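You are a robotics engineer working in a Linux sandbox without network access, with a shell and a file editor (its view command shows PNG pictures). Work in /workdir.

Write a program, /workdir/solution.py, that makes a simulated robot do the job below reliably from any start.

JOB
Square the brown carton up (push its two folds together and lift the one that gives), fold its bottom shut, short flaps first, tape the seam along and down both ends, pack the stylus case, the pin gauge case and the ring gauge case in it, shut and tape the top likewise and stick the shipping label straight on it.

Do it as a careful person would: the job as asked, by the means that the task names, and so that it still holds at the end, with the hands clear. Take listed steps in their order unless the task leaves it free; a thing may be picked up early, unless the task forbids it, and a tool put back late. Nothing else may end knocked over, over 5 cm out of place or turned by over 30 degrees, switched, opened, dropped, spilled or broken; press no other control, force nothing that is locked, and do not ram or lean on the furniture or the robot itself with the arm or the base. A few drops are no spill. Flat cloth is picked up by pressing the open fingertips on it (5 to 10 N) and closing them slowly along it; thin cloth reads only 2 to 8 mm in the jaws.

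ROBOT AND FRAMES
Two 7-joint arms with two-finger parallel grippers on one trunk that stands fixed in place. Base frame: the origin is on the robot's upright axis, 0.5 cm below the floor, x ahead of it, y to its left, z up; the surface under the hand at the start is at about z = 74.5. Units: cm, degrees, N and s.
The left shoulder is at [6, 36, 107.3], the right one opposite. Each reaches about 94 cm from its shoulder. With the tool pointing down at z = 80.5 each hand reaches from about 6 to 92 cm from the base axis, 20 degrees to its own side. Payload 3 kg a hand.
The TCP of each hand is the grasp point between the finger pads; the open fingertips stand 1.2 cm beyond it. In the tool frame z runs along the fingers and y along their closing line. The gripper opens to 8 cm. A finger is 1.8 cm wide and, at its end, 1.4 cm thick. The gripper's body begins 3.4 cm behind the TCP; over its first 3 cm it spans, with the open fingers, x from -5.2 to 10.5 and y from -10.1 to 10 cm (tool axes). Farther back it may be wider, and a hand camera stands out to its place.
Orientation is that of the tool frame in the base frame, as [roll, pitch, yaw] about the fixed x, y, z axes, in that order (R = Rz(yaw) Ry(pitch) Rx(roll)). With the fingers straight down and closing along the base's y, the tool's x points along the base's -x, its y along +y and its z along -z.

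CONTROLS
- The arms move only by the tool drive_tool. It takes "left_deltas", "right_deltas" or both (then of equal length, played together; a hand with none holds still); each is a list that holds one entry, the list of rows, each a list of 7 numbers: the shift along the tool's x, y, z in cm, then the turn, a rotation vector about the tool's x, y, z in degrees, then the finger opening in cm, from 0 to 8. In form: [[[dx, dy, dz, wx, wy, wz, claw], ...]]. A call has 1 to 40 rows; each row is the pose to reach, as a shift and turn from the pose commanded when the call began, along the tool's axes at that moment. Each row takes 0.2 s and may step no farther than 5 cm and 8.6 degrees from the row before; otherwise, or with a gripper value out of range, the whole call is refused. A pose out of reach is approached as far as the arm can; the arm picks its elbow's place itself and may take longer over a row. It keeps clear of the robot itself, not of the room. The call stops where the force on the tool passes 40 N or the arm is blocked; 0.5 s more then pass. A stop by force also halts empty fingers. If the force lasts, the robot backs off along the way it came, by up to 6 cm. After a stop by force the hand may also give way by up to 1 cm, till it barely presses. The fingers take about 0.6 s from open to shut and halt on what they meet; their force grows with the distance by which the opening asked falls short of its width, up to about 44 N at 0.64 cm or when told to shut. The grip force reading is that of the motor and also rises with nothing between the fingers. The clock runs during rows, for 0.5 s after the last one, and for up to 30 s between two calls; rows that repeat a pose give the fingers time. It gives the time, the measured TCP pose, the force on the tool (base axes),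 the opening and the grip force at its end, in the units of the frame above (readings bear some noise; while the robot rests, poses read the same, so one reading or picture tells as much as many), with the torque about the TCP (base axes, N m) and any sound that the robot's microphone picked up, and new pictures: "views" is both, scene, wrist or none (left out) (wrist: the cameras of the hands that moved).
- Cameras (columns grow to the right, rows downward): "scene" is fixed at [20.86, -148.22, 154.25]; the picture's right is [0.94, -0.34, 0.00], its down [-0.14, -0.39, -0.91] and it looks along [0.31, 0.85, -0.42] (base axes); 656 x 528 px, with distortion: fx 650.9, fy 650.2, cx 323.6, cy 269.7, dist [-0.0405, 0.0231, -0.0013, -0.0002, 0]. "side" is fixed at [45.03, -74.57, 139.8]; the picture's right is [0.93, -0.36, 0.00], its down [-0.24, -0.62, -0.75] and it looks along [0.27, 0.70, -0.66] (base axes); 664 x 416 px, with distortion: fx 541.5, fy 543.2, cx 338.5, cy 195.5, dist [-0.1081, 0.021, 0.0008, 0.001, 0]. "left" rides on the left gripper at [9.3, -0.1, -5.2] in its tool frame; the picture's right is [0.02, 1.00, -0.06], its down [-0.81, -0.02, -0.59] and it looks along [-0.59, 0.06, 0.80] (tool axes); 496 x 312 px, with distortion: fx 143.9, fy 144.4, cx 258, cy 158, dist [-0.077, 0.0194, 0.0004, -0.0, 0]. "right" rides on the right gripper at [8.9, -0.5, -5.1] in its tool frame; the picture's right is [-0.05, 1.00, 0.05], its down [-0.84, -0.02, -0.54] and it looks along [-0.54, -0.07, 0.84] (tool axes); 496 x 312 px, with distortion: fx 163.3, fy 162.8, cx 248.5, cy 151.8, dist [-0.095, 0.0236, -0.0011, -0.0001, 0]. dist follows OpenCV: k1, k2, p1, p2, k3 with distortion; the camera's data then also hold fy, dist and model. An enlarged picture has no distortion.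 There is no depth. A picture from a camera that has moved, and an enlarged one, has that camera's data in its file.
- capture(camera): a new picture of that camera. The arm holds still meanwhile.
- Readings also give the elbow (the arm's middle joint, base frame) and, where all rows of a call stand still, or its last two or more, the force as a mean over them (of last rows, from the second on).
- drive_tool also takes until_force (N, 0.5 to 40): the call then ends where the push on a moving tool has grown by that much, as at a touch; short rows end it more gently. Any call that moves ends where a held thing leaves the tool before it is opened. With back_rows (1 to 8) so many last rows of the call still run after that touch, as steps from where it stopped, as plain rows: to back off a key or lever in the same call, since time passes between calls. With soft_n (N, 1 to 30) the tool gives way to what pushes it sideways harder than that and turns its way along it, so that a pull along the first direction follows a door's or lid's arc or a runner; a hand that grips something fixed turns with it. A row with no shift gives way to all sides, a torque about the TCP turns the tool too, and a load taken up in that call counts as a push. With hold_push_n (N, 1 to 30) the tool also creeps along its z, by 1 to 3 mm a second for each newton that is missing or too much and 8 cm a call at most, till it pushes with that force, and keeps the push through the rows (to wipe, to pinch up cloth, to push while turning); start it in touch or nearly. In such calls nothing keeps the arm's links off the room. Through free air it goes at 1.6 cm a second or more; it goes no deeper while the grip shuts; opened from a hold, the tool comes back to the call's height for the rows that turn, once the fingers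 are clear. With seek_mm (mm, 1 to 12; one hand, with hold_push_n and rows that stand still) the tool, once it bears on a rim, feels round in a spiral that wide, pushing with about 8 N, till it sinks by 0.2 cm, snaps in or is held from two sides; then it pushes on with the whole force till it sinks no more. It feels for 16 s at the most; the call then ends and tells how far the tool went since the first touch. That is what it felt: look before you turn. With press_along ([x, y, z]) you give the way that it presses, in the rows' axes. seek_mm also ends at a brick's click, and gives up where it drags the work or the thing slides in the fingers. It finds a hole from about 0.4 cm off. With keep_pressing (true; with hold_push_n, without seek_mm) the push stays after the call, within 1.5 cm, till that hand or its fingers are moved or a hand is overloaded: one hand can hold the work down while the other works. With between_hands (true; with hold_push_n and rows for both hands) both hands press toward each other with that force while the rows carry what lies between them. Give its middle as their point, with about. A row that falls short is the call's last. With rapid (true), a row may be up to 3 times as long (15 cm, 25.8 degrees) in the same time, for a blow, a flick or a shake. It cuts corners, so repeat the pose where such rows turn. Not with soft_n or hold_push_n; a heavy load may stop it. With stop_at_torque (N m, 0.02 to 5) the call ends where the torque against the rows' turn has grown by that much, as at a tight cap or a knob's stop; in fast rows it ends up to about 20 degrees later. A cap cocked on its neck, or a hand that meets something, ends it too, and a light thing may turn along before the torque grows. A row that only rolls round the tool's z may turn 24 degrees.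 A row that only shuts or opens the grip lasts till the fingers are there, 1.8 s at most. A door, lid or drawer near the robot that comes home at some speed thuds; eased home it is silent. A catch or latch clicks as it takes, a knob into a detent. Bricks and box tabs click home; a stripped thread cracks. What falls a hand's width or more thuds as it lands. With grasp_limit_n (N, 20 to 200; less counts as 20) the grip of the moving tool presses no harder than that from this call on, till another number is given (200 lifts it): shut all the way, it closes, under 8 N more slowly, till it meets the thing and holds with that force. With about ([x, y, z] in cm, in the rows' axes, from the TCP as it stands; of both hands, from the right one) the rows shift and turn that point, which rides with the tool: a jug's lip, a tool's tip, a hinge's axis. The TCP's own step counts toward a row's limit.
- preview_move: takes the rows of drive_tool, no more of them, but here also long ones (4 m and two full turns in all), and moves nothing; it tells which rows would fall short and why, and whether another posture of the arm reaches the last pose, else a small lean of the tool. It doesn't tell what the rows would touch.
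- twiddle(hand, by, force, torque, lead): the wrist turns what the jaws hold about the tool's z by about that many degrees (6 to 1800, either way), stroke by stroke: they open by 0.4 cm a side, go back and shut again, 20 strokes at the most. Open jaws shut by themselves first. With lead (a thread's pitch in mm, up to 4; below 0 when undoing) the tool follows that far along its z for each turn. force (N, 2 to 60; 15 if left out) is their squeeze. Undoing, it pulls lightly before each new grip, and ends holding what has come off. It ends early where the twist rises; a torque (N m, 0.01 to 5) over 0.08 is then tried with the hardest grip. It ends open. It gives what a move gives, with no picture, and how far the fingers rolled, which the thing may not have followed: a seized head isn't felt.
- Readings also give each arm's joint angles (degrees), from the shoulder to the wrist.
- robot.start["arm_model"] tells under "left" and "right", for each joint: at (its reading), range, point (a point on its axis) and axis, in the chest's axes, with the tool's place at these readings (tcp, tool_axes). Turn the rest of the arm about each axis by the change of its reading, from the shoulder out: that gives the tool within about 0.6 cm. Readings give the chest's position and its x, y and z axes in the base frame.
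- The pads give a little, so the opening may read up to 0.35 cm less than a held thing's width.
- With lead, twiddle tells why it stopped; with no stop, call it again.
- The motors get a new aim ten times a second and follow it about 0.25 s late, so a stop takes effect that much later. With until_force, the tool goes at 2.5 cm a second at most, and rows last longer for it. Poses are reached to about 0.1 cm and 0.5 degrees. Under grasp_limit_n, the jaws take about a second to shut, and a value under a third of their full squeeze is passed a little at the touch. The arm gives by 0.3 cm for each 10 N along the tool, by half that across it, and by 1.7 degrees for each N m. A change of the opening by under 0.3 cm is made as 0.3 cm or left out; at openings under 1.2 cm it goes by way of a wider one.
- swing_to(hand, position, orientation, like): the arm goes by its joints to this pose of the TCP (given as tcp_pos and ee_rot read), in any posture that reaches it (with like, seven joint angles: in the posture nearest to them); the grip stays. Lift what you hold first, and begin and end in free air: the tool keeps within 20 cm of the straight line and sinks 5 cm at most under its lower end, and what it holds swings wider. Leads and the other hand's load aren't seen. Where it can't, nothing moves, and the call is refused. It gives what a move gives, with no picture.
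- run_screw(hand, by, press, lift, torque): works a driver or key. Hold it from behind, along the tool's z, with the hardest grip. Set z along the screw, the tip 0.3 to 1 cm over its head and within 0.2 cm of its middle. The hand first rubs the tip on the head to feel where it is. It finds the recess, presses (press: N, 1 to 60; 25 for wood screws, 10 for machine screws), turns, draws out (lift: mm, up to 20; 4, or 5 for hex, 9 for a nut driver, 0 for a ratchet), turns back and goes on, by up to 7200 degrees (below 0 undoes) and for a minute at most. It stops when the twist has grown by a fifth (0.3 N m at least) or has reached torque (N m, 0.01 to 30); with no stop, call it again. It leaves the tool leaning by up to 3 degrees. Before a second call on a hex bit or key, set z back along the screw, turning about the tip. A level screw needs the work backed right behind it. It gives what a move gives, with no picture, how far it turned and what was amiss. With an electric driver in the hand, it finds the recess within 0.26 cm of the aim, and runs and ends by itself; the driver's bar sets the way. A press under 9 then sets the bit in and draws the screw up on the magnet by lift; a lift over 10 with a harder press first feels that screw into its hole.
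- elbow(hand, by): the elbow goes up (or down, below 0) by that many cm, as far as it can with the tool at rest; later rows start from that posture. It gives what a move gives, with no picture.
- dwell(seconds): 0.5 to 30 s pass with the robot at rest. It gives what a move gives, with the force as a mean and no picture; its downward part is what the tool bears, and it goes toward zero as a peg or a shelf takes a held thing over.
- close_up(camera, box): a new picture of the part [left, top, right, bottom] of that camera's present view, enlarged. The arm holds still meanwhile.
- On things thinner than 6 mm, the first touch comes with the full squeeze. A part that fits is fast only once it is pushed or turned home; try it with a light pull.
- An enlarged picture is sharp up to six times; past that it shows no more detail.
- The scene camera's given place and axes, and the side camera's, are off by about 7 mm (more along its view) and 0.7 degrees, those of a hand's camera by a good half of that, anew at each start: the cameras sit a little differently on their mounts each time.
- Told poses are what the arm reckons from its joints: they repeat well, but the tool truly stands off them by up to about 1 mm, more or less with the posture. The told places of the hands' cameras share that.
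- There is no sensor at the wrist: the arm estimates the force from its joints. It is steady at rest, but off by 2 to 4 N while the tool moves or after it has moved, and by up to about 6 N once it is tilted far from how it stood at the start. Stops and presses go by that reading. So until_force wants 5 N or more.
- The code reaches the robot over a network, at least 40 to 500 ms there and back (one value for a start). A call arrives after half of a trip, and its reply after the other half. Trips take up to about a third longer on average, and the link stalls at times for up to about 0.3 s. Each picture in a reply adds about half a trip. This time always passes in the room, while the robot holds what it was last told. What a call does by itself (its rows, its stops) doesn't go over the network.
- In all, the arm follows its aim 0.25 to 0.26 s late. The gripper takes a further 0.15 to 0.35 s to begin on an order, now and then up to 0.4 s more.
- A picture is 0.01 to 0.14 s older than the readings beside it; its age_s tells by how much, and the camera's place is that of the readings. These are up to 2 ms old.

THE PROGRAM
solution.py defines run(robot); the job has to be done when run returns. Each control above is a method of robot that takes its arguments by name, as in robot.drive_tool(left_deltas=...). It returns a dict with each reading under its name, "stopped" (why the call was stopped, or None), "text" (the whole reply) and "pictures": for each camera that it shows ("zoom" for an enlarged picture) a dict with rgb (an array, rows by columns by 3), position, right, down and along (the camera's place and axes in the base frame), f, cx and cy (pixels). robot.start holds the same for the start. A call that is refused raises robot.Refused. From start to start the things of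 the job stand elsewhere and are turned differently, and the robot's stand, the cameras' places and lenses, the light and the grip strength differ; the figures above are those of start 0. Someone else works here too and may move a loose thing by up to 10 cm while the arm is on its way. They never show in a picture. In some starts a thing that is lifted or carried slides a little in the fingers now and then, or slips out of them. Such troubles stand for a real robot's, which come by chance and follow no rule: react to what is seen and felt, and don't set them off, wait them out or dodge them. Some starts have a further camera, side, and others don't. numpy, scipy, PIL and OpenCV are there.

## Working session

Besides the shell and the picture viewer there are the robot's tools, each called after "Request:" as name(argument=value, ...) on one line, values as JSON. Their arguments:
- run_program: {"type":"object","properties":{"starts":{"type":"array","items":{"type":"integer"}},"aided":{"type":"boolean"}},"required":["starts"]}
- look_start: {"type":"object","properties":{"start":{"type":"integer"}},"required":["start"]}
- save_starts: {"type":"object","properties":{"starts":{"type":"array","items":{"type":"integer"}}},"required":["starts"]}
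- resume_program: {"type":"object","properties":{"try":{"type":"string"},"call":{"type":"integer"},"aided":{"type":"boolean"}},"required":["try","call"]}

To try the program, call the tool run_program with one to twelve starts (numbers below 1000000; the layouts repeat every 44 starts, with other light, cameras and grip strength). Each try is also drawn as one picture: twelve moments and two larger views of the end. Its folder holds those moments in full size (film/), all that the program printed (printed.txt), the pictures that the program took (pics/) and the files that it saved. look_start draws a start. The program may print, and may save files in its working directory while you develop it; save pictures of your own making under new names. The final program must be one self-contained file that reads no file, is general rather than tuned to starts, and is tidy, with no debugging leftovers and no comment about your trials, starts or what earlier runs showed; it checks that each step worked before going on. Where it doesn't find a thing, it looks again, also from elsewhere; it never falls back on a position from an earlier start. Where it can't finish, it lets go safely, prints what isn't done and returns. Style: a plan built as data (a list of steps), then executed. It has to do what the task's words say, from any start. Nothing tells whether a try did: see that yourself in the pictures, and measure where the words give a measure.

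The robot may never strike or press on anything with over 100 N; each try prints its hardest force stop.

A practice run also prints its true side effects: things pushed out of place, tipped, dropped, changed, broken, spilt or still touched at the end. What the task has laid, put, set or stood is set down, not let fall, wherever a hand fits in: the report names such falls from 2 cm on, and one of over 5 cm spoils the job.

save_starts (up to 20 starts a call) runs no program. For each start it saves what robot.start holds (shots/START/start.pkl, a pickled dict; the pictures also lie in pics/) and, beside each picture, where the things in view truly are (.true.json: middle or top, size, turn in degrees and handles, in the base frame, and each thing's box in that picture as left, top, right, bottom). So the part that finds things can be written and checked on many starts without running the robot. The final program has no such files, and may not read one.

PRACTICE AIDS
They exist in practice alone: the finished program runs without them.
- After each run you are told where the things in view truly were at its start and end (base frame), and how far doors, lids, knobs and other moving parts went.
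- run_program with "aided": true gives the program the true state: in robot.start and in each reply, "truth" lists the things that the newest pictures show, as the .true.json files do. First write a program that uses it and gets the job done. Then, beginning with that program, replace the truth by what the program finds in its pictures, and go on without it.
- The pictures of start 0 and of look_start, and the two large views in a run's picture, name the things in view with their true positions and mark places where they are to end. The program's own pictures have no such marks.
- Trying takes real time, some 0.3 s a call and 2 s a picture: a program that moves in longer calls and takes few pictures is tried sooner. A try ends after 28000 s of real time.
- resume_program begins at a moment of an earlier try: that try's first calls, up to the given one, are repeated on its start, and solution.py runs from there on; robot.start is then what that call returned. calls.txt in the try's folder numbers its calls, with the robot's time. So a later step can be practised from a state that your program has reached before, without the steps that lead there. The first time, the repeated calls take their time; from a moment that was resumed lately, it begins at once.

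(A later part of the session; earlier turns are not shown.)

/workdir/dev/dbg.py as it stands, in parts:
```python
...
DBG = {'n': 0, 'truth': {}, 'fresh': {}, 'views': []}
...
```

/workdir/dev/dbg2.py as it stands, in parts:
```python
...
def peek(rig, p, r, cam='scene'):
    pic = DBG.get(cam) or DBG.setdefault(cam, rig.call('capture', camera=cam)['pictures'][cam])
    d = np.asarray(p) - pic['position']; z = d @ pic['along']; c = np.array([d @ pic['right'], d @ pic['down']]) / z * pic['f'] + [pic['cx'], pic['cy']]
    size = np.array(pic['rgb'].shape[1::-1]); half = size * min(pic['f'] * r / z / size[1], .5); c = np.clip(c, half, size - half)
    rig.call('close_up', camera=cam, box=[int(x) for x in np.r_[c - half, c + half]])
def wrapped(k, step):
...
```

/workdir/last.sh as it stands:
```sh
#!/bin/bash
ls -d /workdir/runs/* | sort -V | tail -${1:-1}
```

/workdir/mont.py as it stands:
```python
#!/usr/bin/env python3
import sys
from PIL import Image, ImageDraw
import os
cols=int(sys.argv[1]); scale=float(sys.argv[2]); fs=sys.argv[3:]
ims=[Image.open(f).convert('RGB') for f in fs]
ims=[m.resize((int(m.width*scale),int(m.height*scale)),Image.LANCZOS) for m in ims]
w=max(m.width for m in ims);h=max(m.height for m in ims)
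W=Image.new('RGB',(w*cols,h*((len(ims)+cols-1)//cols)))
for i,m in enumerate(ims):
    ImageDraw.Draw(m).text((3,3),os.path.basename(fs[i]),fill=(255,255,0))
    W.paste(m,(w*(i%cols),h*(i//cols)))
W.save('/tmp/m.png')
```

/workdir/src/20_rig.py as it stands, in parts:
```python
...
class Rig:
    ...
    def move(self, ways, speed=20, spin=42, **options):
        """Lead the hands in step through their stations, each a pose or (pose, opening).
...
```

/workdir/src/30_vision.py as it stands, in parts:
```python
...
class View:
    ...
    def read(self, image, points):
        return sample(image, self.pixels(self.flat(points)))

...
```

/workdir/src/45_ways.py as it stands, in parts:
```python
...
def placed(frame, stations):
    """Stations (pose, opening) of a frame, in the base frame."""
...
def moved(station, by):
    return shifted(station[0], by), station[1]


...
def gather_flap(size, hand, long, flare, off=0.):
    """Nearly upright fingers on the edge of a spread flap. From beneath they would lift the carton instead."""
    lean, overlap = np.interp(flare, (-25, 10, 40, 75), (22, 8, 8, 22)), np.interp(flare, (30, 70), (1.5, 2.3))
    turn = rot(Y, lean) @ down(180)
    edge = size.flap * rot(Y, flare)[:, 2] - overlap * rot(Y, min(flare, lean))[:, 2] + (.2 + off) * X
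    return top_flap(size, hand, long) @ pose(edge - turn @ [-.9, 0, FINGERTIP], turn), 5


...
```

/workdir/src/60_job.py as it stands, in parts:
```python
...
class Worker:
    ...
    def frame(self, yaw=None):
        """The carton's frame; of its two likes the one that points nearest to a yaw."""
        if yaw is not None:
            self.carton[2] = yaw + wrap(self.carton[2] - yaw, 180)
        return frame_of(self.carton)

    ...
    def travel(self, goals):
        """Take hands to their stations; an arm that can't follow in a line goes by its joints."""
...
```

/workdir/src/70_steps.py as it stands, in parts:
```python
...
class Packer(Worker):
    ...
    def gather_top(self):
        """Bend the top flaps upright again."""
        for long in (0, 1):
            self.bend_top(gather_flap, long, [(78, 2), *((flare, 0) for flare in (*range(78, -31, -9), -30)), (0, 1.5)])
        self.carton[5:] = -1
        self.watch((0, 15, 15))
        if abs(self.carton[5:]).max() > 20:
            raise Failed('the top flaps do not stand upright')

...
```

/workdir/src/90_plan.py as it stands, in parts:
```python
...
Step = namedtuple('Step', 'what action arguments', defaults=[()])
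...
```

```bash
cd /workdir && cat src/25_shapes.py src/50_bench.py && cat build.py xp.sh lg.sh
```

```text
# ---------------------------------------------------------------- shapes of the hand and the things

def hand_parts(opening):
    """Convex parts that enclose the fingers and the gripper's body, in the tool frame."""
    inner = opening / 2 - .4
    fingers = [np.r_[block((-1.3, 1.3), (s * inner, s * (inner + 2.2)), (1.7,)),
                     block((-1.6, 1.6), (s * inner, s * (inner + 3.8)), (-3.5,))] for s in (1, -1)]
    return fingers + [block((-3, 2.6), (-10.4, 10.4), (-3.2, -5))]


def hand_points(opening):
    """Points on the fingers, the gripper, its camera and the wrist, in the tool frame."""
    fingers = [block((-.9, .9), (-y, y), (z,)) for y, z in np.linspace((opening / 2 + 1.4, 1.2), (opening / 2 + 2.6, -2.7), 5)]
    return np.concatenate([*fingers, block((-1.9, 1.9), np.linspace(-10.2, 10.2, 21), (-3.5,)),
                           block((-2.4, 2.4), (-10.2, -7, 7, 10.2), (-5, -7, -9)), block((-5.2,), (-2, 2), (-5, -9.5)),
                           block((4, 6), (0,), (-4.7,)), block((8, 10.5), (-1.2, 1.2), (-4, -6.4)),
                           drum(0, 0, 5.5, (-14, -20, -27))[::2]])


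def skin(bodies):
    """Points spread through convex bodies."""
    return np.concatenate([np.linspace(body[:, None], body, 9).reshape(-1, 3) for body in bodies])


def flat_carton(values):
    """The flat carton. Its x runs from the fold that stays to the fold that gives."""
    x, y, yaw, z, length, breadth, width = values
    a, b, rise = length / 2, breadth / 2, .035 * width
    lower = block((-a + .3, a - width - .3), (-b, b), (0, .4))
    upper = block((width - a + .3, a - .3), (-b, b), (rise + .4, rise + .8))
    slant = np.r_[block((.3,), (.45 - b, b - .45), (0, .4)), block((width - .3,), (.45 - b, b - .45), (rise, rise + .4))]
    return [apply(level(x, y, z, yaw), part) for part in (lower, upper, slant + [-a, 0, .4], slant + [a - width, 0, 0])]


class Size(namedtuple('Size', 'length width height')):
    """The carton's measures between its creases."""

    @property
    def flap(self):
        return self.width / 2 + .2

    @property
    def tube(self):
        return self.height + 2 * self.flap


FLOOR = .75  # the height of the carton's floor on its two layers of flaps


def open_carton(size, rim, lying=False):
    """The shape of the opened carton, its x along the seam and its upper flaps hinged at the height rim.

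    Its values are x, y, yaw, z, the angle of its corners and the bends of the short and the long flaps."""
    def shape(values):
        x, y, yaw, z, corner, short, long = values
        along, across = size.length / 2 * X, size.width / 2 * heading(corner)
        walls, flaps, slab = [], [], block((-1, 1), (-1, 1), (0, 1))
        for side, (out, hinge, bend, drop) in product((1, -1), ((along, across, short, .4), (across, along, long, 0))):
            inward = -side * unit(out - unit(hinge) * (out @ unit(hinge)))
            foot = side * out - .2 * inward
            edges = [hinge - .35 * unit(hinge), .2 * (inward * cos(bend) - Z * sin(bend)),
                     size.flap * (inward * sin(bend) + Z * cos(bend))]
            walls.append(foot + slab @ [hinge, .2 * inward, (rim if short else rim + size.flap - .2) * Z])
            flaps.append(foot + (rim - drop) * Z + slab @ edges)
        parts = [np.concatenate(walls)] + flaps * bool(short)
        frame = level(x, y, z, yaw) @ (tipped(size, corner, 90) if lying else np.eye(4))
        return [apply(frame, part) for part in parts]
    return shape


def tipped(size, corner, tilt):
    """The standing carton's frame when it is tipped about its seam and just touches the bench."""
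    middle = size.tube / 2 * cos(tilt) + (size.width * sin(corner) / 2 + .4) * sin(tilt)
    return pose(middle * Z, rot(X, tilt)) @ pose(-size.tube / 2 * Z)


def rigid(*parts):
    """A shape with the values x, y, yaw, z and scale."""
    return lambda values: [apply(frame_of(values), part * values[4]) for part in parts]


def frame_of(values):
    return level(*values[[0, 1, 3, 2]])


def box(length, width, height):
    return rigid(block((-length / 2, length / 2), (-width / 2, width / 2), (0, height)))


# The tape gun lies on its side; its x runs from the middle of the handle to the head.
HANDLE = block((-6, 6.8), (-1.1, 1.1), (1.4, 4.4))
ROLL = drum(12.8, 2.7, 5.5, (.5, 5.3))
ROLLER = np.array([23.4, -3.6, 2.9])
PLATE = np.r_[drum(*ROLLER[:2], .9, (0, .3)), block((7.2, 14.2), (-2, 4.4), (0, .3))]
GUN_PARTS = HANDLE, ROLL, PLATE, np.r_[drum(*ROLLER[:2], 1.3, (.5, 5.3)), block((15,), (-2.5, 0), (.5, 5.3))]


def gun_grasp(along=5, depth=2.6, droop=8):
    """The right hand's pose on the gun's handle."""
    return pose([along, 0, depth], down(0) @ rot(Y, -droop))


# What a thing looks like, after how many degrees it looks the same again, and the room it takes up.
Kind = namedtuple('Kind', 'shape colour symmetry bulk')
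GUN, FEEDER, PINS, STYLI, RING = 'tape gun', 'label feeder', 'pin gauge case', 'stylus case', 'ring gauge case'
CASES = {STYLI: (10.8, 3.2, 2.55), PINS: (8.4, 4.5, 2.95), RING: (5.3, 5.3, 3.15)}
KINDS = {
    GUN: Kind(rigid(HANDLE, drum(12.8, 2.7, 3.7, (5.4,))), 'red', 360, rigid(*GUN_PARTS)),
    FEEDER: Kind(box(11.4, 11.4, 7.4), 'black', 90, box(13.5, 13.5, 7.6)),
    PINS: Kind(box(*CASES[PINS]), 'red', 180, box(*CASES[PINS])),
    STYLI: Kind(box(*CASES[STYLI]), 'blue', 180, box(*CASES[STYLI])),
    RING: Kind(box(*CASES[RING]), 'brown', 90, box(*CASES[RING])),
}
WIDTHS = {GUN: 2.2, **{name: size[1] for name, size in CASES.items()}}


# ---------------------------------------------------------------- room on the bench

def cells(points):
    return tuple(np.clip(np.int32(points[..., k] - AREA[0, 0, k] + .5), 0, AREA.shape[k] - 1) for k in (0, 1))


def lowest(points):
    """The lowest of the points over each patch of ground."""
    points = points[np.argsort(points[:, 2])]
    return points[np.unique(np.floor(points[:, :2] / 1.5), axis=0, return_index=True)[1]]


def sweep(stations):
    return np.concatenate([apply(T, hand_points(opening)) for T, opening in stations])


def strain(hand, tools, longest=66):
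    """By how much the worst of some poses is too near to the shoulder or too far from it."""
    lengths = stretch(hand, tools)
    return np.maximum(np.maximum(29 - lengths, lengths - longest), 0).max(-1)


class Bench:
    """What stands where on the bench, and where there is room to work."""

    def __init__(self, z, edge, leaflet, clutter, things):
        self.z, self.edge, self.clutter, self.things = z, edge, clutter, things
        frame, half = leaflet
        self.leaflet = [apply(frame, block((0, 4), (-half, half), (k - 1.5, k))) for k in np.arange(1.5, 29, 1.5)]
        self.clutter &= self.heights(self.bulk(things), 6) <= z

    def bulk(self, names):
        return [body for name in names for body in KINDS[name].bulk(self.things[name])]

    def fixtures(self):
        return self.leaflet + self.bulk(name for name in self.things if name not in CASES)

    def cases(self):
        return [name for name in CASES if name in self.things]

    def heights(self, bodies, margin):
        """How high the bodies reach within a margin of each cm of the area."""
        tops = np.zeros(AREA.shape[:2], np.float32)
        for body in sorted(bodies, key=lambda body: body[:, 2].max()):
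            hull = cv2.convexHull(np.int32((body - AREA[0, 0])[:, 1::-1] * 16))
            cv2.fillConvexPoly(tops, hull, float(body[:, 2].max()), shift=4)
        return cv2.dilate(tops, cv2.getStructuringElement(cv2.MORPH_ELLIPSE, (2 * margin + 1,) * 2))

    def crowding(self, bodies, points, margins=(1, 2, 4)):
        """For each set of points, the share of the margins round the bodies that it enters."""
        at = cells(points)
        return np.mean([(self.heights(bodies, m)[at] + m / 2 > points[..., 2]).any(-1) for m in margins], 0)

    def overhang(self, points):
        return np.maximum(self.edge[1] - points @ self.edge[0], 0).max(-1)

    def trouble(self, points, room):
        """What it costs to sweep each set of points: fixtures must stay clear, cases in the room have to be set aside."""
        return (40 * self.crowding(self.fixtures(), points) ** 3
                + sum(4 * self.crowding(self.bulk([name]), room, (2, 2, 2, 4)) for name in self.cases()))

    def in_the_way(self, points):
        return [name for name in self.cases() if self.crowding(self.bulk([name]), points, (2,))]

    def spot(self, needs, present, symmetry):
        """The best frame for a stage of the work, and the points that the stage sweeps there."""
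        choices = block(range(40, 78, 2), range(-40, 21, 2), needs.yaws)
        yaw = np.mean(needs.yaws) + wrap(present[2] - np.mean(needs.yaws), symmetry)
        choices = np.r_[choices, [[*present[:2], np.clip(yaw, needs.yaws[0] - 3, needs.yaws[-1] + 3)]]]
        frames = np.array([level(x, y, self.z, yaw) for x, y, yaw in choices])
        effort = np.linalg.norm(choices[:, :2] - present[:2], axis=1) + abs(choices[:, 2] - yaw) / 6
        costs = (.08 * effort + (effort > .1) + 4 * self.overhang(spread(frames, needs.footing))
                 + ((choices[:, 2] - np.mean(needs.yaws)) / 25) ** 2 + ((choices[:, 1] + 10) / 20) ** 2)
        for hand, stations in needs.stations.items():
            costs += strain(hand, frames[:, None] @ np.array([T for T, _ in stations])) ** 2 / 2
        points = lowest(np.r_[needs.swept, sweep(needs.stations[LEFT] + needs.stations[RIGHT])])
        few, room = np.argsort(costs)[:1500], np.r_[points, needs.room]
        costs = costs[few] + self.trouble(spread(frames[few], points), spread(frames[few], room))
        best = frames[few[costs.argmin()]]
        self.cost = costs.min()
        return best, apply(best, room)

    def route(self, start, goal, footing):
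        """Frames that slide a footing from one (x, y, yaw) to another, if need be turning it on a third spot."""
        def steps(*stops):
            return np.concatenate([np.linspace(a, b, 9)[1:] for a, b in zip(stops, stops[1:])])
        routes = [steps(*np.linspace(start, goal, 4))]
        for via in (start + goal)[:2] / 2 + block(range(-15, 16, 3), range(-18, 19, 3), (0,))[:, :2]:
            routes.append(steps(start, np.r_[via, start[2]], np.r_[via, goal[2]], goal))
        routes = np.array(routes)
        frames = np.array([[level(x, y, self.z, yaw) for x, y, yaw in route] for route in routes])
        points = spread(frames[:, 1:], footing).reshape(len(routes), -1, 3)
        costs = (.1 * np.linalg.norm(np.diff(routes[..., :2], axis=1), axis=2).sum(1) + self.trouble(points, points)
                 + 40 * (self.heights(self.fixtures(), 0)[cells(points)] > self.z).sum(1) ** .5
                 + 4 * self.overhang(frames[..., :3, 3] - 9 * self.edge[0]))
        return list(frames[costs.argmin()]), points[costs.argmin()]

    def free_places(self, swept, bodies):
        """Places for a case on bare bench or mat, clear of swept points and bodies, each with its room."""
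        taken = self.clutter | (self.heights(self.fixtures() + bodies, 2) > 0) | (AREA @ self.edge[0] < self.edge[1])
        low = np.zeros_like(taken)
        low[cells(swept[swept[:, 2] < self.z + 7])] = True
        room, distance = ndimage.distance_transform_edt(~taken), ndimage.distance_transform_edt(~low)
        free = ((room >= 7) & (distance >= 10))[::2, ::2]
        return AREA[::2, ::2][free] + self.z * Z, (np.minimum(room, 10) + np.minimum(distance, 24) / 3)[::2, ::2][free]
#!/usr/bin/env python3
"""build.py final | [from=RUN:STEP] [last=N] [go] [keep]"""
import sys, glob, base64, pickle, py_compile
src = ''.join(open(f).read() for f in sorted(glob.glob('/workdir/src/*.py')))
opt = dict((a.split('=') + [1])[:2] for a in sys.argv[1:])
if 'final' in opt:
    src = src.replace("    def report(self, *_):\n        pass\n\n", "")
    src = ''.join(l for l in src.splitlines(True) if 'self.report(' not in l and '# dev' not in l)
else:
    state, first = '', 0
    if 'from' in opt:
        r, first = opt['from'].split(':'); d = glob.glob(f'/workdir/runs/{r}*')[0]; raw = open(f'{d}/state_{first}.pkl', 'rb').read()
        state = base64.b64encode(raw).decode(); print('resume', d, 'call', pickle.loads(raw)[-1])
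    src += f"\nSTATE={state!r}\nFIRST={first};LAST={opt.get('last', 99)};STOP={'go' not in opt};KEEP={'keep' in opt}\n" + open('/workdir/dev/dbg.py').read() + open('/workdir/dev/dbg2.py').read()
open('/workdir/solution.py', 'w').write(src); py_compile.compile('/workdir/solution.py', doraise=True)
#!/bin/bash
# xp.sh [build args] <<E : dev build with an appended experiment that may redefine run / PLAN
/workdir/build.py "$@"; cat >> /workdir/solution.py; python3 -m py_compile /workdir/solution.py
#!/bin/bash
# lg.sh [run-prefix] [tail n] : log of a run + montage of its last fits/peeks in /tmp/m.png
D=$(ls -d /workdir/runs/${1}* | sort -V | tail -1); echo $D; tail -${2:-200} $D/log.txt | cut -c1-260; cat $D/printed.txt
```

```bash
cd /workdir && cat dev/dbg.py dev/dbg2.py; ls runs | tail -5; tail -30 runs/081*/log.txt | cut -c1-260
```

```text
# ================= development layer
import pickle, base64, traceback, time
np.set_printoptions(precision=2, suppress=True, linewidth=200)
def log(*a):
    with open('log.txt', 'a') as f: print(*a, file=f)
DBG = {'n': 0, 'truth': {}, 'fresh': {}, 'views': []}
_call, _drive, _look = Rig.call, Rig.drive, Rig.look
def call(self, control, **kw):
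    DBG['n'] += 1
    r = _call(self, control, **kw)
    if r.get('truth'):
        DBG['fresh'] = {t['name']: t for t in r['truth']}; DBG['truth'].update(DBG['fresh'])
    if control == 'swing_to': log(f"#{DBG['n']} t={r['t']} swing", kw['hand'], np.array(r[kw['hand'] + '_joint angles']).round())
    return r
def drive(self, paths, options):
    try: return _drive(self, paths, options)
    finally:
        r = self.reading; msg = f"#{DBG['n']} t={r['t']}"
        for h, p in paths.items():
            e = apart(p[-1][0], self.tool(h))
            msg += f" {h[0]}:{self.tool(h)[:3,3].round(1)} e={e[0]:.2f} F={self.force(h).round()} g={self.opening(h):.1f}"
            q = np.array(r[h + '_joint angles'])
            if min((q - [-166, -99, -166, 6, -165, -33, -209]).min(), ([166, 99, 166, 174, 165, 179, 119] - q).min()) < 6: msg += f" q={q.round()}"
        skip = ('stops so far', 't:', 'left_', 'right_', 'chest', 'truth')
        extra = ' | '.join(l for l in r['text'].split('\n') if l and not l.startswith(skip) and 'joints allow' not in l)
        log(' '.join(msg.replace('. ', ' ').replace('.]', ']').split()), angles(), 'TOUCH' if 'as was asked' in extra else extra[:220])
def angles():
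    return ' '.join(f"{''.join(w[0] for w in n[13:].split()[:2])}={t['now']:.0f}" for n, t in sorted(DBG['fresh'].items()) if 'now' in t and n.startswith('brown') and abs(t['now']) > 1.6 and n[13:] not in ('back wall',))
def look(self, hand, at=None):
    v = _look(self, hand, at); v.n = DBG['n']
    DBG['views'].append((DBG['n'], hand, v.picture, v.tool, self.opening(hand), dict(DBG['fresh'])))
    return v
Rig.call, Rig.drive, Rig.look = call, drive, look
from PIL import Image
def report(self, what, score, values, shape, views):
    t = DBG['fresh'].get(what) or DBG['fresh'].get('red ' + what) or (what == 'carton' and self.state == 'standing' and DBG['fresh'].get('brown carton inside'))
    log(f'   {what} {score:.2f}', ' '.join(f'{v:.2f}' for v in values), *(['| true', t.get('centre', t.get('top')), t['yaw']] if t else []), angles() if what == 'carton' else '')
    if views: pickle.dump((what, self.state, self.size and tuple(self.size), self.rim, self.carton, values, [(v.picture, v.tool, v.clear > .5, {k: x for k, x in v.eye.items() if k != 'last'}) for v in views], dict(DBG['truth'])), open(f'rep_{views[-1].n:03d}_{what.split()[0]}.pkl', 'wb'))
    for v in views:
        im = v.picture['rgb'].copy(); bodies = shape(values); c = np.concatenate(bodies)
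        a, b, s, n = outline(bodies, v)
        for p in v.pixels(v.flat(c[a] + s * (c[b] - c[a]))):
            if abs(p).max() < 5000: cv2.circle(im, tuple(int(round(x)) for x in p), 1, (0, 255, 0), -1)
        Image.fromarray(im).save(f"fit_{v.n:03d}_{what.split()[0]}.jpg")
Worker.report = report
def dump(packer, k):
    rig = packer.rig; state = dict(packer.__dict__); del state['rig']
    eyes = {h: {a: b for a, b in e.items() if a != 'last'} for h, e in rig.eyes.items()}
    if state['bench']: state['bench'] = state['bench'].__dict__
    state['held'] = {h: tuple(l) for h, l in state['held'].items()}
    if state['size']: state['size'] = tuple(state['size'])
    pickle.dump((state, rig.aim, rig.claw, eyes, DBG['n']), open(f'state_{k}.pkl', 'wb'))
_init = Packer.__init__
def init(self, robot):
    _init(self, robot)
    if STATE:
        state, self.rig.aim, self.rig.claw, self.rig.eyes, DBG['n'] = pickle.loads(base64.b64decode(STATE))
        self.__dict__.update(state)
        for h in HANDS:
            if apart(self.rig.aim[h], self.rig.tool(h))[0] > 1.2: self.rig.aim[h], self.rig.claw[h] = self.rig.tool(h), round(self.rig.opening(h), 1)
        self.held = {h: Load(*l) for h, l in self.held.items()}
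        if self.size: self.size = Size(*self.size)
        if self.bench: b = Bench.__new__(Bench); b.__dict__ = self.bench; self.bench = b
Packer.__init__ = init
def peek(rig, p, r, cam='scene'):
    pic = DBG.get(cam) or DBG.setdefault(cam, rig.call('capture', camera=cam)['pictures'][cam])
    d = np.asarray(p) - pic['position']; z = d @ pic['along']; c = np.array([d @ pic['right'], d @ pic['down']]) / z * pic['f'] + [pic['cx'], pic['cy']]
    size = np.array(pic['rgb'].shape[1::-1]); half = size * min(pic['f'] * r / z / size[1], .5); c = np.clip(c, half, size - half)
    rig.call('close_up', camera=cam, box=[int(x) for x in np.r_[c - half, c + half]])
def wrapped(k, step):
    def action(packer, *a):
        if DBG.get('step') != k: dump(packer, k)
        DBG['step'] = k
        log(f"== {k} {step.what} (call {DBG['n']})")
        try: return step.action(packer, *a)
        except Exception as e:
            log('!!', repr(e)[:300] if isinstance(e, Failed) else traceback.format_exc()[-900:], [f'{f.name}:{f.lineno}' for f in traceback.extract_tb(e.__traceback__)][1:5])
            if packer.carton is not None: peek(packer.rig, packer.carton[[0, 1, 3]] + 10 * Z, 28)
            if STOP: raise KeyboardInterrupt
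            raise
    return step._replace(action=action)
PLAN = [wrapped(k, s) for k, s in enumerate(PLAN)][FIRST:LAST]
_run = run
def run(robot):
    packers = []
    def keep(self, robot): init(self, robot); packers.append(self)
    Packer.__init__ = keep
    try:
        _run(robot); dump(packers[0], DBG.get('step', 98) + 1); log(f"== end (call {DBG['n']})")
    except KeyboardInterrupt: pass
    except Exception: log('!! crash', traceback.format_exc()[-600:])
    if KEEP: pickle.dump(DBG, open('data.pkl', 'wb'))
077_start2
078_start2
079_start2
080_start2
081_start2
#202 t=511.0 l:[54.2 31.5 77.4] e=0.16 F=[1 1 0] g=4.7 bt=-71 fb=90 ft=-69 lb=90 lt=-69 lw=90 
#203 t=512.6 l:[54.2 31.5 83.4] e=0.14 F=[-1 0 -3] g=4.7 bt=-71 fb=90 ft=-69 lb=90 lt=-69 lw=90 
#204 t=519.7 l:[ 57.2 -14.7 89.1] e=0.14 F=[-1 1 -2] g=4.7 r:[ 38 -46.5 114.9] e=0.06 F=[1 2 0] g=0.0 bb=90 bt=-71 fb=90 ft=-69 lb=90 lt=-69 lw=90 rb=90 rt=-70 rw=90 
#205 t=524.5 l:[ 57.2 -14.7 80 ] e=0.42 F=[-1 1 -1] g=4.7 bb=90 bt=-71 fb=90 ft=-69 lb=90 lt=-69 lw=90 rb=90 rt=-70 rw=90 TOUCH
   berth -0.02 -0.20 0.30 0.93 1.58 
#208 t=527.0 l:[ 57.2 -14.7 80 ] e=0.02 F=[-1 1 0] g=5.6 bb=90 bt=-71 fb=90 ft=-69 lb=90 lw=90 rb=90 rt=-70 rw=90 
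#209 t=529.0 l:[ 57.2 -14.7 87 ] e=0.08 F=[-0 0 1] g=5.6 bb=90 bt=-71 fb=90 ft=-69 lb=90 lw=90 rb=90 rt=-70 rw=90 
#210 t=532.8 l:[ 37.9 15.8 114.8] e=0.10 F=[-0 0 1] g=0.0 r:[ 37.9 -40.2 114.9] e=0.06 F=[1 2 0] g=0.0 bt=-71 ft=-69 lt=-69 lw=90 
   carton 0.87 53.83 -12.21 149.45 74.86 90.00 -66.98 -68.57 | true [53.7, -12.1, 75.6] -30.0 bt=-71 ft=-69 lt=-69 lw=90
== 12 pack the ring gauge case (call 212)
#213 t=538.1 l:[75.2 5.6 86.7] e=0.04 F=[ 0 -0 -0] g=8.0 bb=90 fb=90 ft=-69 lb=90 lw=90 rb=90 rt=-70 rw=90 
   ring gauge case 0.72 76.09 5.64 84.58 74.86 1.04 | true [76.2, 5.6, 76.5] -95.0 
   ring gauge case 1.00 76.20 5.67 84.54 74.86 1.04 | true [76.2, 5.6, 76.5] -95.0 
#216 t=540.5 l:[75.1 5.8 81.8] e=0.15 F=[ 0 0 -0] g=8.0 bb=90 fb=90 ft=-69 lb=90 lw=90 rb=90 rt=-70 rw=90 
#217 t=542.9 l:[75.1 5.7 77.8] e=0.16 F=[-1 -0 0] g=8.0 bb=90 fb=90 ft=-69 lb=90 lw=90 rb=90 rt=-70 rw=90 
#218 t=544.7 l:[75.1 5.8 77.7] e=0.13 F=[-1 0 0] g=5.6 bb=90 fb=90 ft=-69 lb=90 lw=90 rb=90 rt=-70 rw=90 
#219 t=546.2 l:[75.1 5.8 83.8] e=0.10 F=[ 1 1 -3] g=5.6 bb=90 fb=90 ft=-69 lb=90 lt=-69 lw=90 rb=90 rt=-70 rw=90 
#220 t=552.3 l:[ 52.2 -13.6 90.3] e=0.08 F=[-0 0 -2] g=5.6 r:[ 38 -45.6 114.9] e=0.02 F=[ 0 2 -0] g=0.0 bb=90 bt=-71 fb=90 ft=-69 lb=90 lt=-69 lw=90 rb=90 rt=-70 rw=90 
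#221 t=556.9 l:[ 52.3 -13.5 81.1] e=0.18 F=[-0 -1 1] g=5.6 bb=90 bt=-71 fb=90 ft=-69 lb=90 lt=-69 lw=90 rb=90 rt=-70 rw=90 
   berth -0.24 -0.00 -0.01 1.00 2.69 
#224 t=559.4 l:[ 52.3 -13.5 81.1] e=0.16 F=[ 0 -0 4] g=6.5 bb=90 bt=-71 fb=90 ft=-69 lb=90 lt=-69 lw=90 rb=90 rw=90 
#225 t=561.4 l:[ 52.2 -13.6 88 ] e=0.05 F=[ 1 -1 -1] g=6.5 bb=90 bt=-71 fb=90 ft=-69 lb=90 lt=-69 lw=90 rt=-70 rw=90 
#226 t=565.2 l:[ 38 15.8 114.8] e=0.07 F=[-1 -0 -0] g=0.0 r:[ 38 -40.2 114.9] e=0.04 F=[1 0 1] g=0.0 bt=-71 ft=-69 lt=-69 lw=90 
   carton 0.84 53.81 -12.18 149.47 74.86 90.00 -66.09 -68.54 | true [53.7, -12.1, 75.6] -30.0 bt=-71 ft=-69 lt=-69 lw=90
== 13 raise the top flaps (call 228)
#229 t=571.2 l:[36.8 -2 84.6] e=0.11 F=[-1 -0 1] g=5.0 r:[ 70.9 -22.2 84.8] e=0.10 F=[-1 2 1] g=5.0 bb=90 fb=90 ft=-69 lb=90 lt=-69 lw=90 rb=90 rt=-70 rw=90 
#230 t=576.8 l:[42.8 -5.6 91.4] e=0.10 F=[0 1 0] g=5.0 r:[ 64.8 -18.7 91.4] e=0.04 F=[-1 1 2] g=5.0 bt=-71 fb=90 ft=-69 lb=90 lt=4 lw=90 rb=90 rt=3 rw=90 
#231 t=580.6 l:[62.6 2.6 85.2] e=0.12 F=[ 0 -0 1] g=5.0 r:[ 45 -27 85.2] e=0.06 F=[-2 -0 0] g=5.0 bb=90 bt=-101 fb=90 ft=-69 lt=4 lw=90 rb=90 rt=3 rw=90 
#232 t=585.2 l:[59 -4.1 91.7] e=0.77 F=[ 4 3 -1] g=5.0 r:[ 50 -19.4 90.8] e=2.35 F=[-3 -4 0] g=5.0 bb=90 bt=-70 fb=90 lb=90 lt=4 lw=92 rt=40 rw=92 stopped in row 20 (right hand): the force on the tool passed its limit at 52 N (the readings are from after the s
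!! Failed('stopped in row 20 (right hand): the force on the tool passed its limit at 52 N (the readings are from after the stop); the commanded pose is now the measured one') ['gather_top:1656', 'bend_top:1624', 'move:206', 'drive:1745']
```

```bash
cd /workdir && ls runs/081_start2 runs/081_start2/pics | tail -30; cat dev/off.py | head -40
```

```text
246_left.json
246_left.png
247_right.json
247_right.png
249_left.json
249_left.png
250_zoom.json
250_zoom.png
258_zoom.json
258_zoom.png
259_left.json
259_left.png
263_left.json
263_left.png
264_right.json
264_right.png
266_left.json
266_left.png
267_zoom.json
267_zoom.png
275_zoom.json
275_zoom.png
276_left.json
276_left.png
280_left.json
280_left.png
281_right.json
281_right.png
287_zoom.json
287_zoom.png
import sys,glob,json,pickle,time
sys.path.insert(0,'/workdir/dev')
from PIL import Image
import u
for f in sorted(glob.glob('/workdir/src/*.py')): exec(compile(open(f).read(),f,'exec'))
np.set_printoptions(precision=2,suppress=True,linewidth=200)
def start_view(i,h):
    s=pickle.load(open(f'/workdir/shots/{i}/start.pkl','rb'))
    T=pose(s[h+'_tcp_pos'],Rotation.from_euler('xyz',s[h+'_ee_rot'],degrees=True).as_matrix())
    v=View(s['pictures'][h],T,8,{'mount':np.zeros(6)})
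    v.balance(block(range(40,85),range(-70,20),(74,)))
    return v
def draw(v,bodies,im=None,col=(0,255,0),k=1):
    im=cv2.resize(np.uint8(v.picture['rgb']*(.6+.4*v.clear[...,None])),None,fx=k,fy=k,interpolation=cv2.INTER_CUBIC) if im is None else im
    if bodies:
        a,b,s,n=outline(bodies,v);c=np.concatenate(bodies)
        for p in v.pixels(v.flat(c[a]+s*(c[b]-c[a]))):
            if abs(p).max()<5000: cv2.circle(im,tuple(int(x) for x in (p+.5)*k),1,col,-1)
    return im
def crop(v,im,P,k,size=160):
    p=(v.pixels(v.flat(P))+.5)*k;c=(p.min(0)+p.max(0))/2;r=np.ptp(p,axis=0).max()*.7
    s=size/2/r
    return cv2.warpAffine(im,np.array([[s,0,size/2-s*c[0]],[0,s,size/2-s*c[1]]]),(size,size))
def sheet(ims,cols,f='/tmp/m.png'):
    h=max(i.shape[0] for i in ims);w=max(i.shape[1] for i in ims)
    out=np.zeros((h*((len(ims)-1)//cols+1),w*cols,3),np.uint8)
    for n,i in enumerate(ims):
        if i.ndim==2: i=np.dstack([i]*3)
        out[n//cols*h:n//cols*h+i.shape[0],n%cols*w:n%cols*w+i.shape[1]]=i
    Image.fromarray(out).save(f)
def rep(f):
    what,state,size,rim,prior,values,vs,truth=pickle.load(open(f,'rb')); views=[]
    for pic,tool,clear,eye in vs:
        v=View(pic,tool,0,eye); v.clear=np.float32(clear); views.append(v)
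    return dict(what=what,state=state,size=size and Size(*size),rim=rim,prior=prior,values=values,views=views,truth=truth)
```

```bash
cd /workdir && ls runs/081_start2/film; ./mont.py 2 0.8 runs/081_start2/pics/287_zoom.png runs/081_start2/pics/275_zoom.png
```

```text
00_350s.png
01_374s.png
02_396s.png
03_418s.png
04_446s.png
05_471s.png
06_471s.png
07_486s.png
08_513s.png
09_541s.png
10_571s.png
11_586s.png
```

View /tmp/m.png

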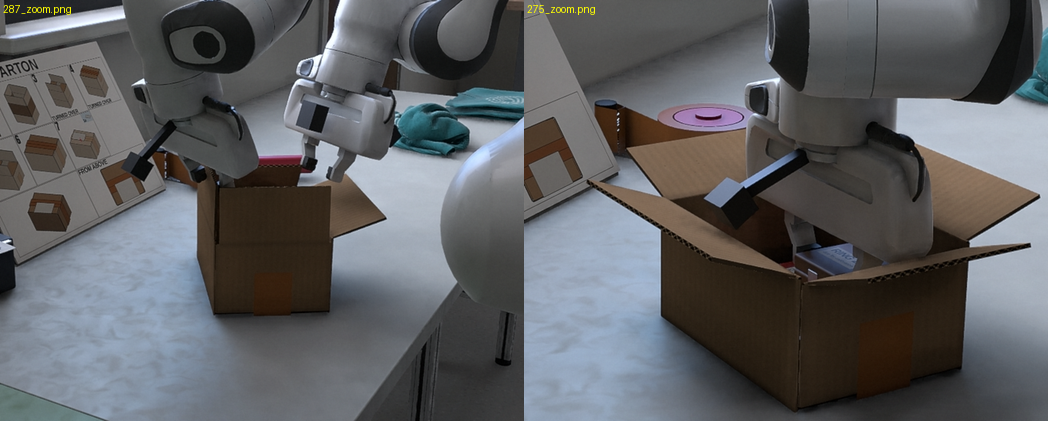

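```bash
cd /workdir && python3 - <<'E'
import re
s=open('dev/dbg.py').read()
s=s.replace("""and n[13:] not in ('back wall',))
""","""and n[13:] not in ('back wall',) and not (abs(t['now'] - 90) < 1.2 and ('wall' in n or 'bottom' in n))) + place()
def place():
    t = DBG['fresh'].get('brown carton inside')
    if not t: return ''
    now = np.r_[t.get('centre', t.get('top')), t['yaw']]
    if abs(now - DBG.get('place', 0)).max() < .25: return ''
    DBG['place'] = now
    return ' @' + ','.join(f'{v:g}' for v in now)
""")
open('dev/dbg.py','w').write(s)
E
./xp.sh from=081:13 <<'E'
def x(self):
    for long in (0, 1):
        ways = placed(self.frame(135), {hand: [gather_flap(self.size, hand, long, *step) for step in [(78, 2), *((flare, 0) for flare in (*range(78, -31, -9), -30)), (0, 1.5)]] for hand in HANDS})
        self.travel({hand: moved(way[0], 4*Z) for hand, way in ways.items()})
        if long: peek(self.rig, self.carton[[0,1,3]] + 10*Z, 18)
        self.rig.move({hand: way[0] for hand, way in ways.items()}, 6)
        if long: peek(self.rig, self.carton[[0,1,3]] + 10*Z, 18); return
        self.rig.move(ways, 6)
PLAN=[wrapped(13, Step('x', x))]
E
```

```text
resume /workdir/runs/081_start2 call 228
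```

Request:
resume_program(try="081_start2", call=228, aided=true)

```text
start 2: the program ran to its end; ended at 579 s after 8 calls; force stops 0; side effects: parcel back top is still touched; parcel front top is still touched; picture: runs/082_start2/film.png
truly, at the start (base frame, cm): brown carton middle [64.6, -13.0, 75.0], turned -87.0 degrees; stylus case middle [64.8, 15.0, 76.2], turned -15.0 degrees; brown carton inside top [60.2, -13.2, 82.4], turned -87.0 degrees; pin gauge case middle [62.2, 3.1, 76.4], turned -134.0 degrees; ring gauge case middle [76.2, 5.6, 76.5], turned -95.0 degrees; shipping label middle [86.7, 12.5, 82.4], turned -100.0 degrees; brown carton back bottom flap middle [56.6, -27.9, 75.9], turned to 0.0 degrees (shut 90.0, open 0.0); brown carton right bottom flap middle [57.2, -30.5, 75.3], turned to -0.0 degrees (shut 90.0, open 0.0); brown carton back wall middle [65.3, -27.4, 75.9], turned to 178.0 degrees (shut 90.0, open 0.0); brown carton right wall middle [65.5, -30.1, 75.3], turned to 2.0 degrees (shut 90.0, open 0.0); brown carton front bottom flap middle [55.9, -13.5, 75.0], turned to 0.0 degrees (shut 90.0, open 0.0); brown carton left bottom flap middle [56.1, -10.8, 75.7], turned to 0.0 degrees (shut 90.0, open 0.0); brown carton back top flap middle [74.0, -27.0, 75.9], turned to 0.0 degrees (shut 90.0, open 0.0); brown carton right top flap middle [73.8, -29.6, 75.3], turned to -0.0 degrees (shut 90.0, open 0.0); brown carton left wall middle [64.5, -10.4, 75.7], turned to 2.0 degrees (shut 90.0, open 0.0); brown carton front top flap middle [73.3, -12.6, 75.0], turned to 0.0 degrees (shut 90.0, open 0.0)
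truly, at the end (base frame, cm): brown carton middle [60.4, -10.4, 80.1], turned -77.0 degrees; stylus case middle [52.0, -6.8, 76.9], turned -168.0 degrees; brown carton inside top [53.2, -12.0, 75.6], turned -77.0 degrees; pin gauge case middle [56.0, 31.8, 76.4], turned -167.0 degrees; ring gauge case middle [76.2, 5.6, 76.5], turned -95.0 degrees; shipping label middle [86.7, 12.5, 82.4], turned -100.0 degrees; brown carton right top flap middle [55.4, -21.7, 88.4], turned to 2.1 degrees (shut 90.0, open 0.0); brown carton front top flap middle [64.0, -9.6, 84.5], turned to -99.4 degrees (shut 90.0, open 0.0); brown carton right wall middle [55.4, -21.9, 80.1], turned to 89.5 degrees (shut 90.0, open 0.0); brown carton back top flap middle [42.5, -14.5, 84.5], turned to -100.1 degrees (shut 90.0, open 0.0); brown carton left top flap middle [51.1, -2.7, 88.4], turned to 6.6 degrees (shut 90.0, open 0.0); brown carton left wall middle [51.0, -2.3, 80.1], turned to 89.5 degrees (shut 90.0, open 0.0); brown carton back wall middle [46.0, -13.7, 80.1], turned to 90.5 degrees (shut 90.0, open 0.0); brown carton right bottom flap middle [54.6, -18.3, 75.4], turned to 89.8 degrees (shut 90.0, open 0.0); brown carton left bottom flap middle [51.9, -5.9, 75.4], turned to 89.8 degrees (shut 90.0, open 0.0); brown carton back bottom flap middle [49.6, -12.9, 75.0], turned to 90.1 degrees (shut 90.0, open 0.0)
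truly, parts that move: brown carton back bottom flap turns from 90 (shut) to 0 (open) degrees: 0 at the start, 0 to 90.3 on the way, 90.1 at the end; brown carton right bottom flap turns from 90 (shut) to 0 (open) degrees: -0 at the start, -0 to 90 on the way, 89.8 at the end; brown carton back wall turns from 90 (shut) to 0 (open) degrees: 178 at the start, 90.5 to 178 on the way, 90.5 at the end; brown carton right wall turns from 90 (shut) to 0 (open) degrees: 2 at the start, 2 to 89.5 on the way, 89.5 at the end; brown carton front bottom flap turns from 90 (shut) to 0 (open) degrees: 0 at the start, 0 to 90.3 on the way, 90.1 at the end; brown carton left bottom flap turns from 90 (shut) to 0 (open) degrees: 0 at the start, 0 to 90 on the way, 89.8 at the end; brown carton back top flap turns from 90 (shut) to 0 (open) degrees: 0 at the start, -100.1 to 1.2 on the way, -100.1 at the end; brown carton right top flap turns from 90 (shut) to 0 (open) degrees: -0 at the start, -70.6 to 2.1 on the way, 2.1 at the end
```

```bash
cd /workdir && ./lg.sh 0 12; cat see.sh; ./mont.py 2 0.8 $(ls runs/082*/pics/*zoom.png | tail -2)
```

```text
/workdir/runs/082_start2
== 13 x (call 228)
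#229 t=565.2 l:[36.7 -2.4 88.7] e=0.27 F=[-1 -1 -0] g=5.0 r:[ 70.8 -22.2 88.7] e=0.06 F=[-0 1 1] g=5.0 bt=-71 ft=-69 lt=-69 rt=-70 @53.7,-12.1,75.6,-30 
#230 t=566.8 l:[36.7 -2.5 84.7] e=0.35 F=[-1 0 0] g=5.0 r:[ 70.9 -22.2 84.7] e=0.10 F=[1 1 1] g=5.0 bt=-71 lt=-69 rt=-70 
#231 t=572.5 l:[42.8 -6 91.4] e=0.29 F=[ 0 -0 -1] g=5.0 r:[ 64.8 -18.7 91.4] e=0.06 F=[-0 2 1] g=5.0 bt=-71 ft=-69 lt=7 rt=2 @53.7,-11.9,75.6,-31 
#232 t=576.0 l:[62.6 2.3 89.1] e=0.37 F=[-1 -1 -0] g=5.0 r:[ 45 -27 89.1] e=0.12 F=[0 2 3] g=5.0 bt=-71 ft=-69 lt=7 rt=2 @53.4,-12.1,75.6,-78 
#235 t=578.4 l:[62.5 2.8 85.1] e=0.12 F=[-1 -1 1] g=5.0 r:[ 45.1 -27 85.2] e=0.06 F=[1 1 3] g=5.0 bt=-100 ft=-100 lt=7 rt=2 @53.2,-12,75.6,-77 
== end (call 236)
#!/bin/bash
# see.sh cols scale [glob]
D=$(/workdir/last.sh); echo $D; cat $D/log.txt; F=$(ls $D/pics/${3:-*}.png 2>/dev/null | grep -v '/000_')
python3 -c "from PIL import Image; Image.new('RGB',(8,8)).save('/tmp/m.png')"
[ -n "$F" ] && /workdir/mont.py $1 $2 $F; tail -1 $D/calls.txt
```

View /tmp/m.png

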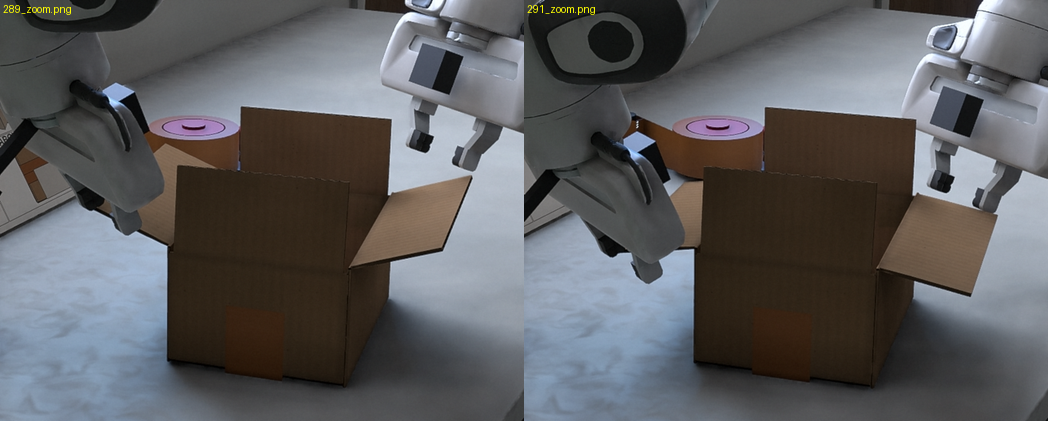

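```bash
cd /workdir && python3 - <<'E'
s=open('src/70_steps.py').read()
s=s.replace("""-30)), (0, 1.5)])
        self.carton[5:] = -1
""","""-30)), (0, 1.5)])
            self.carton[5 + long] = -1
""")
open('src/70_steps.py','w').write(s)
E
./build.py from=081:13
```

```text
resume /workdir/runs/081_start2 call 228
```

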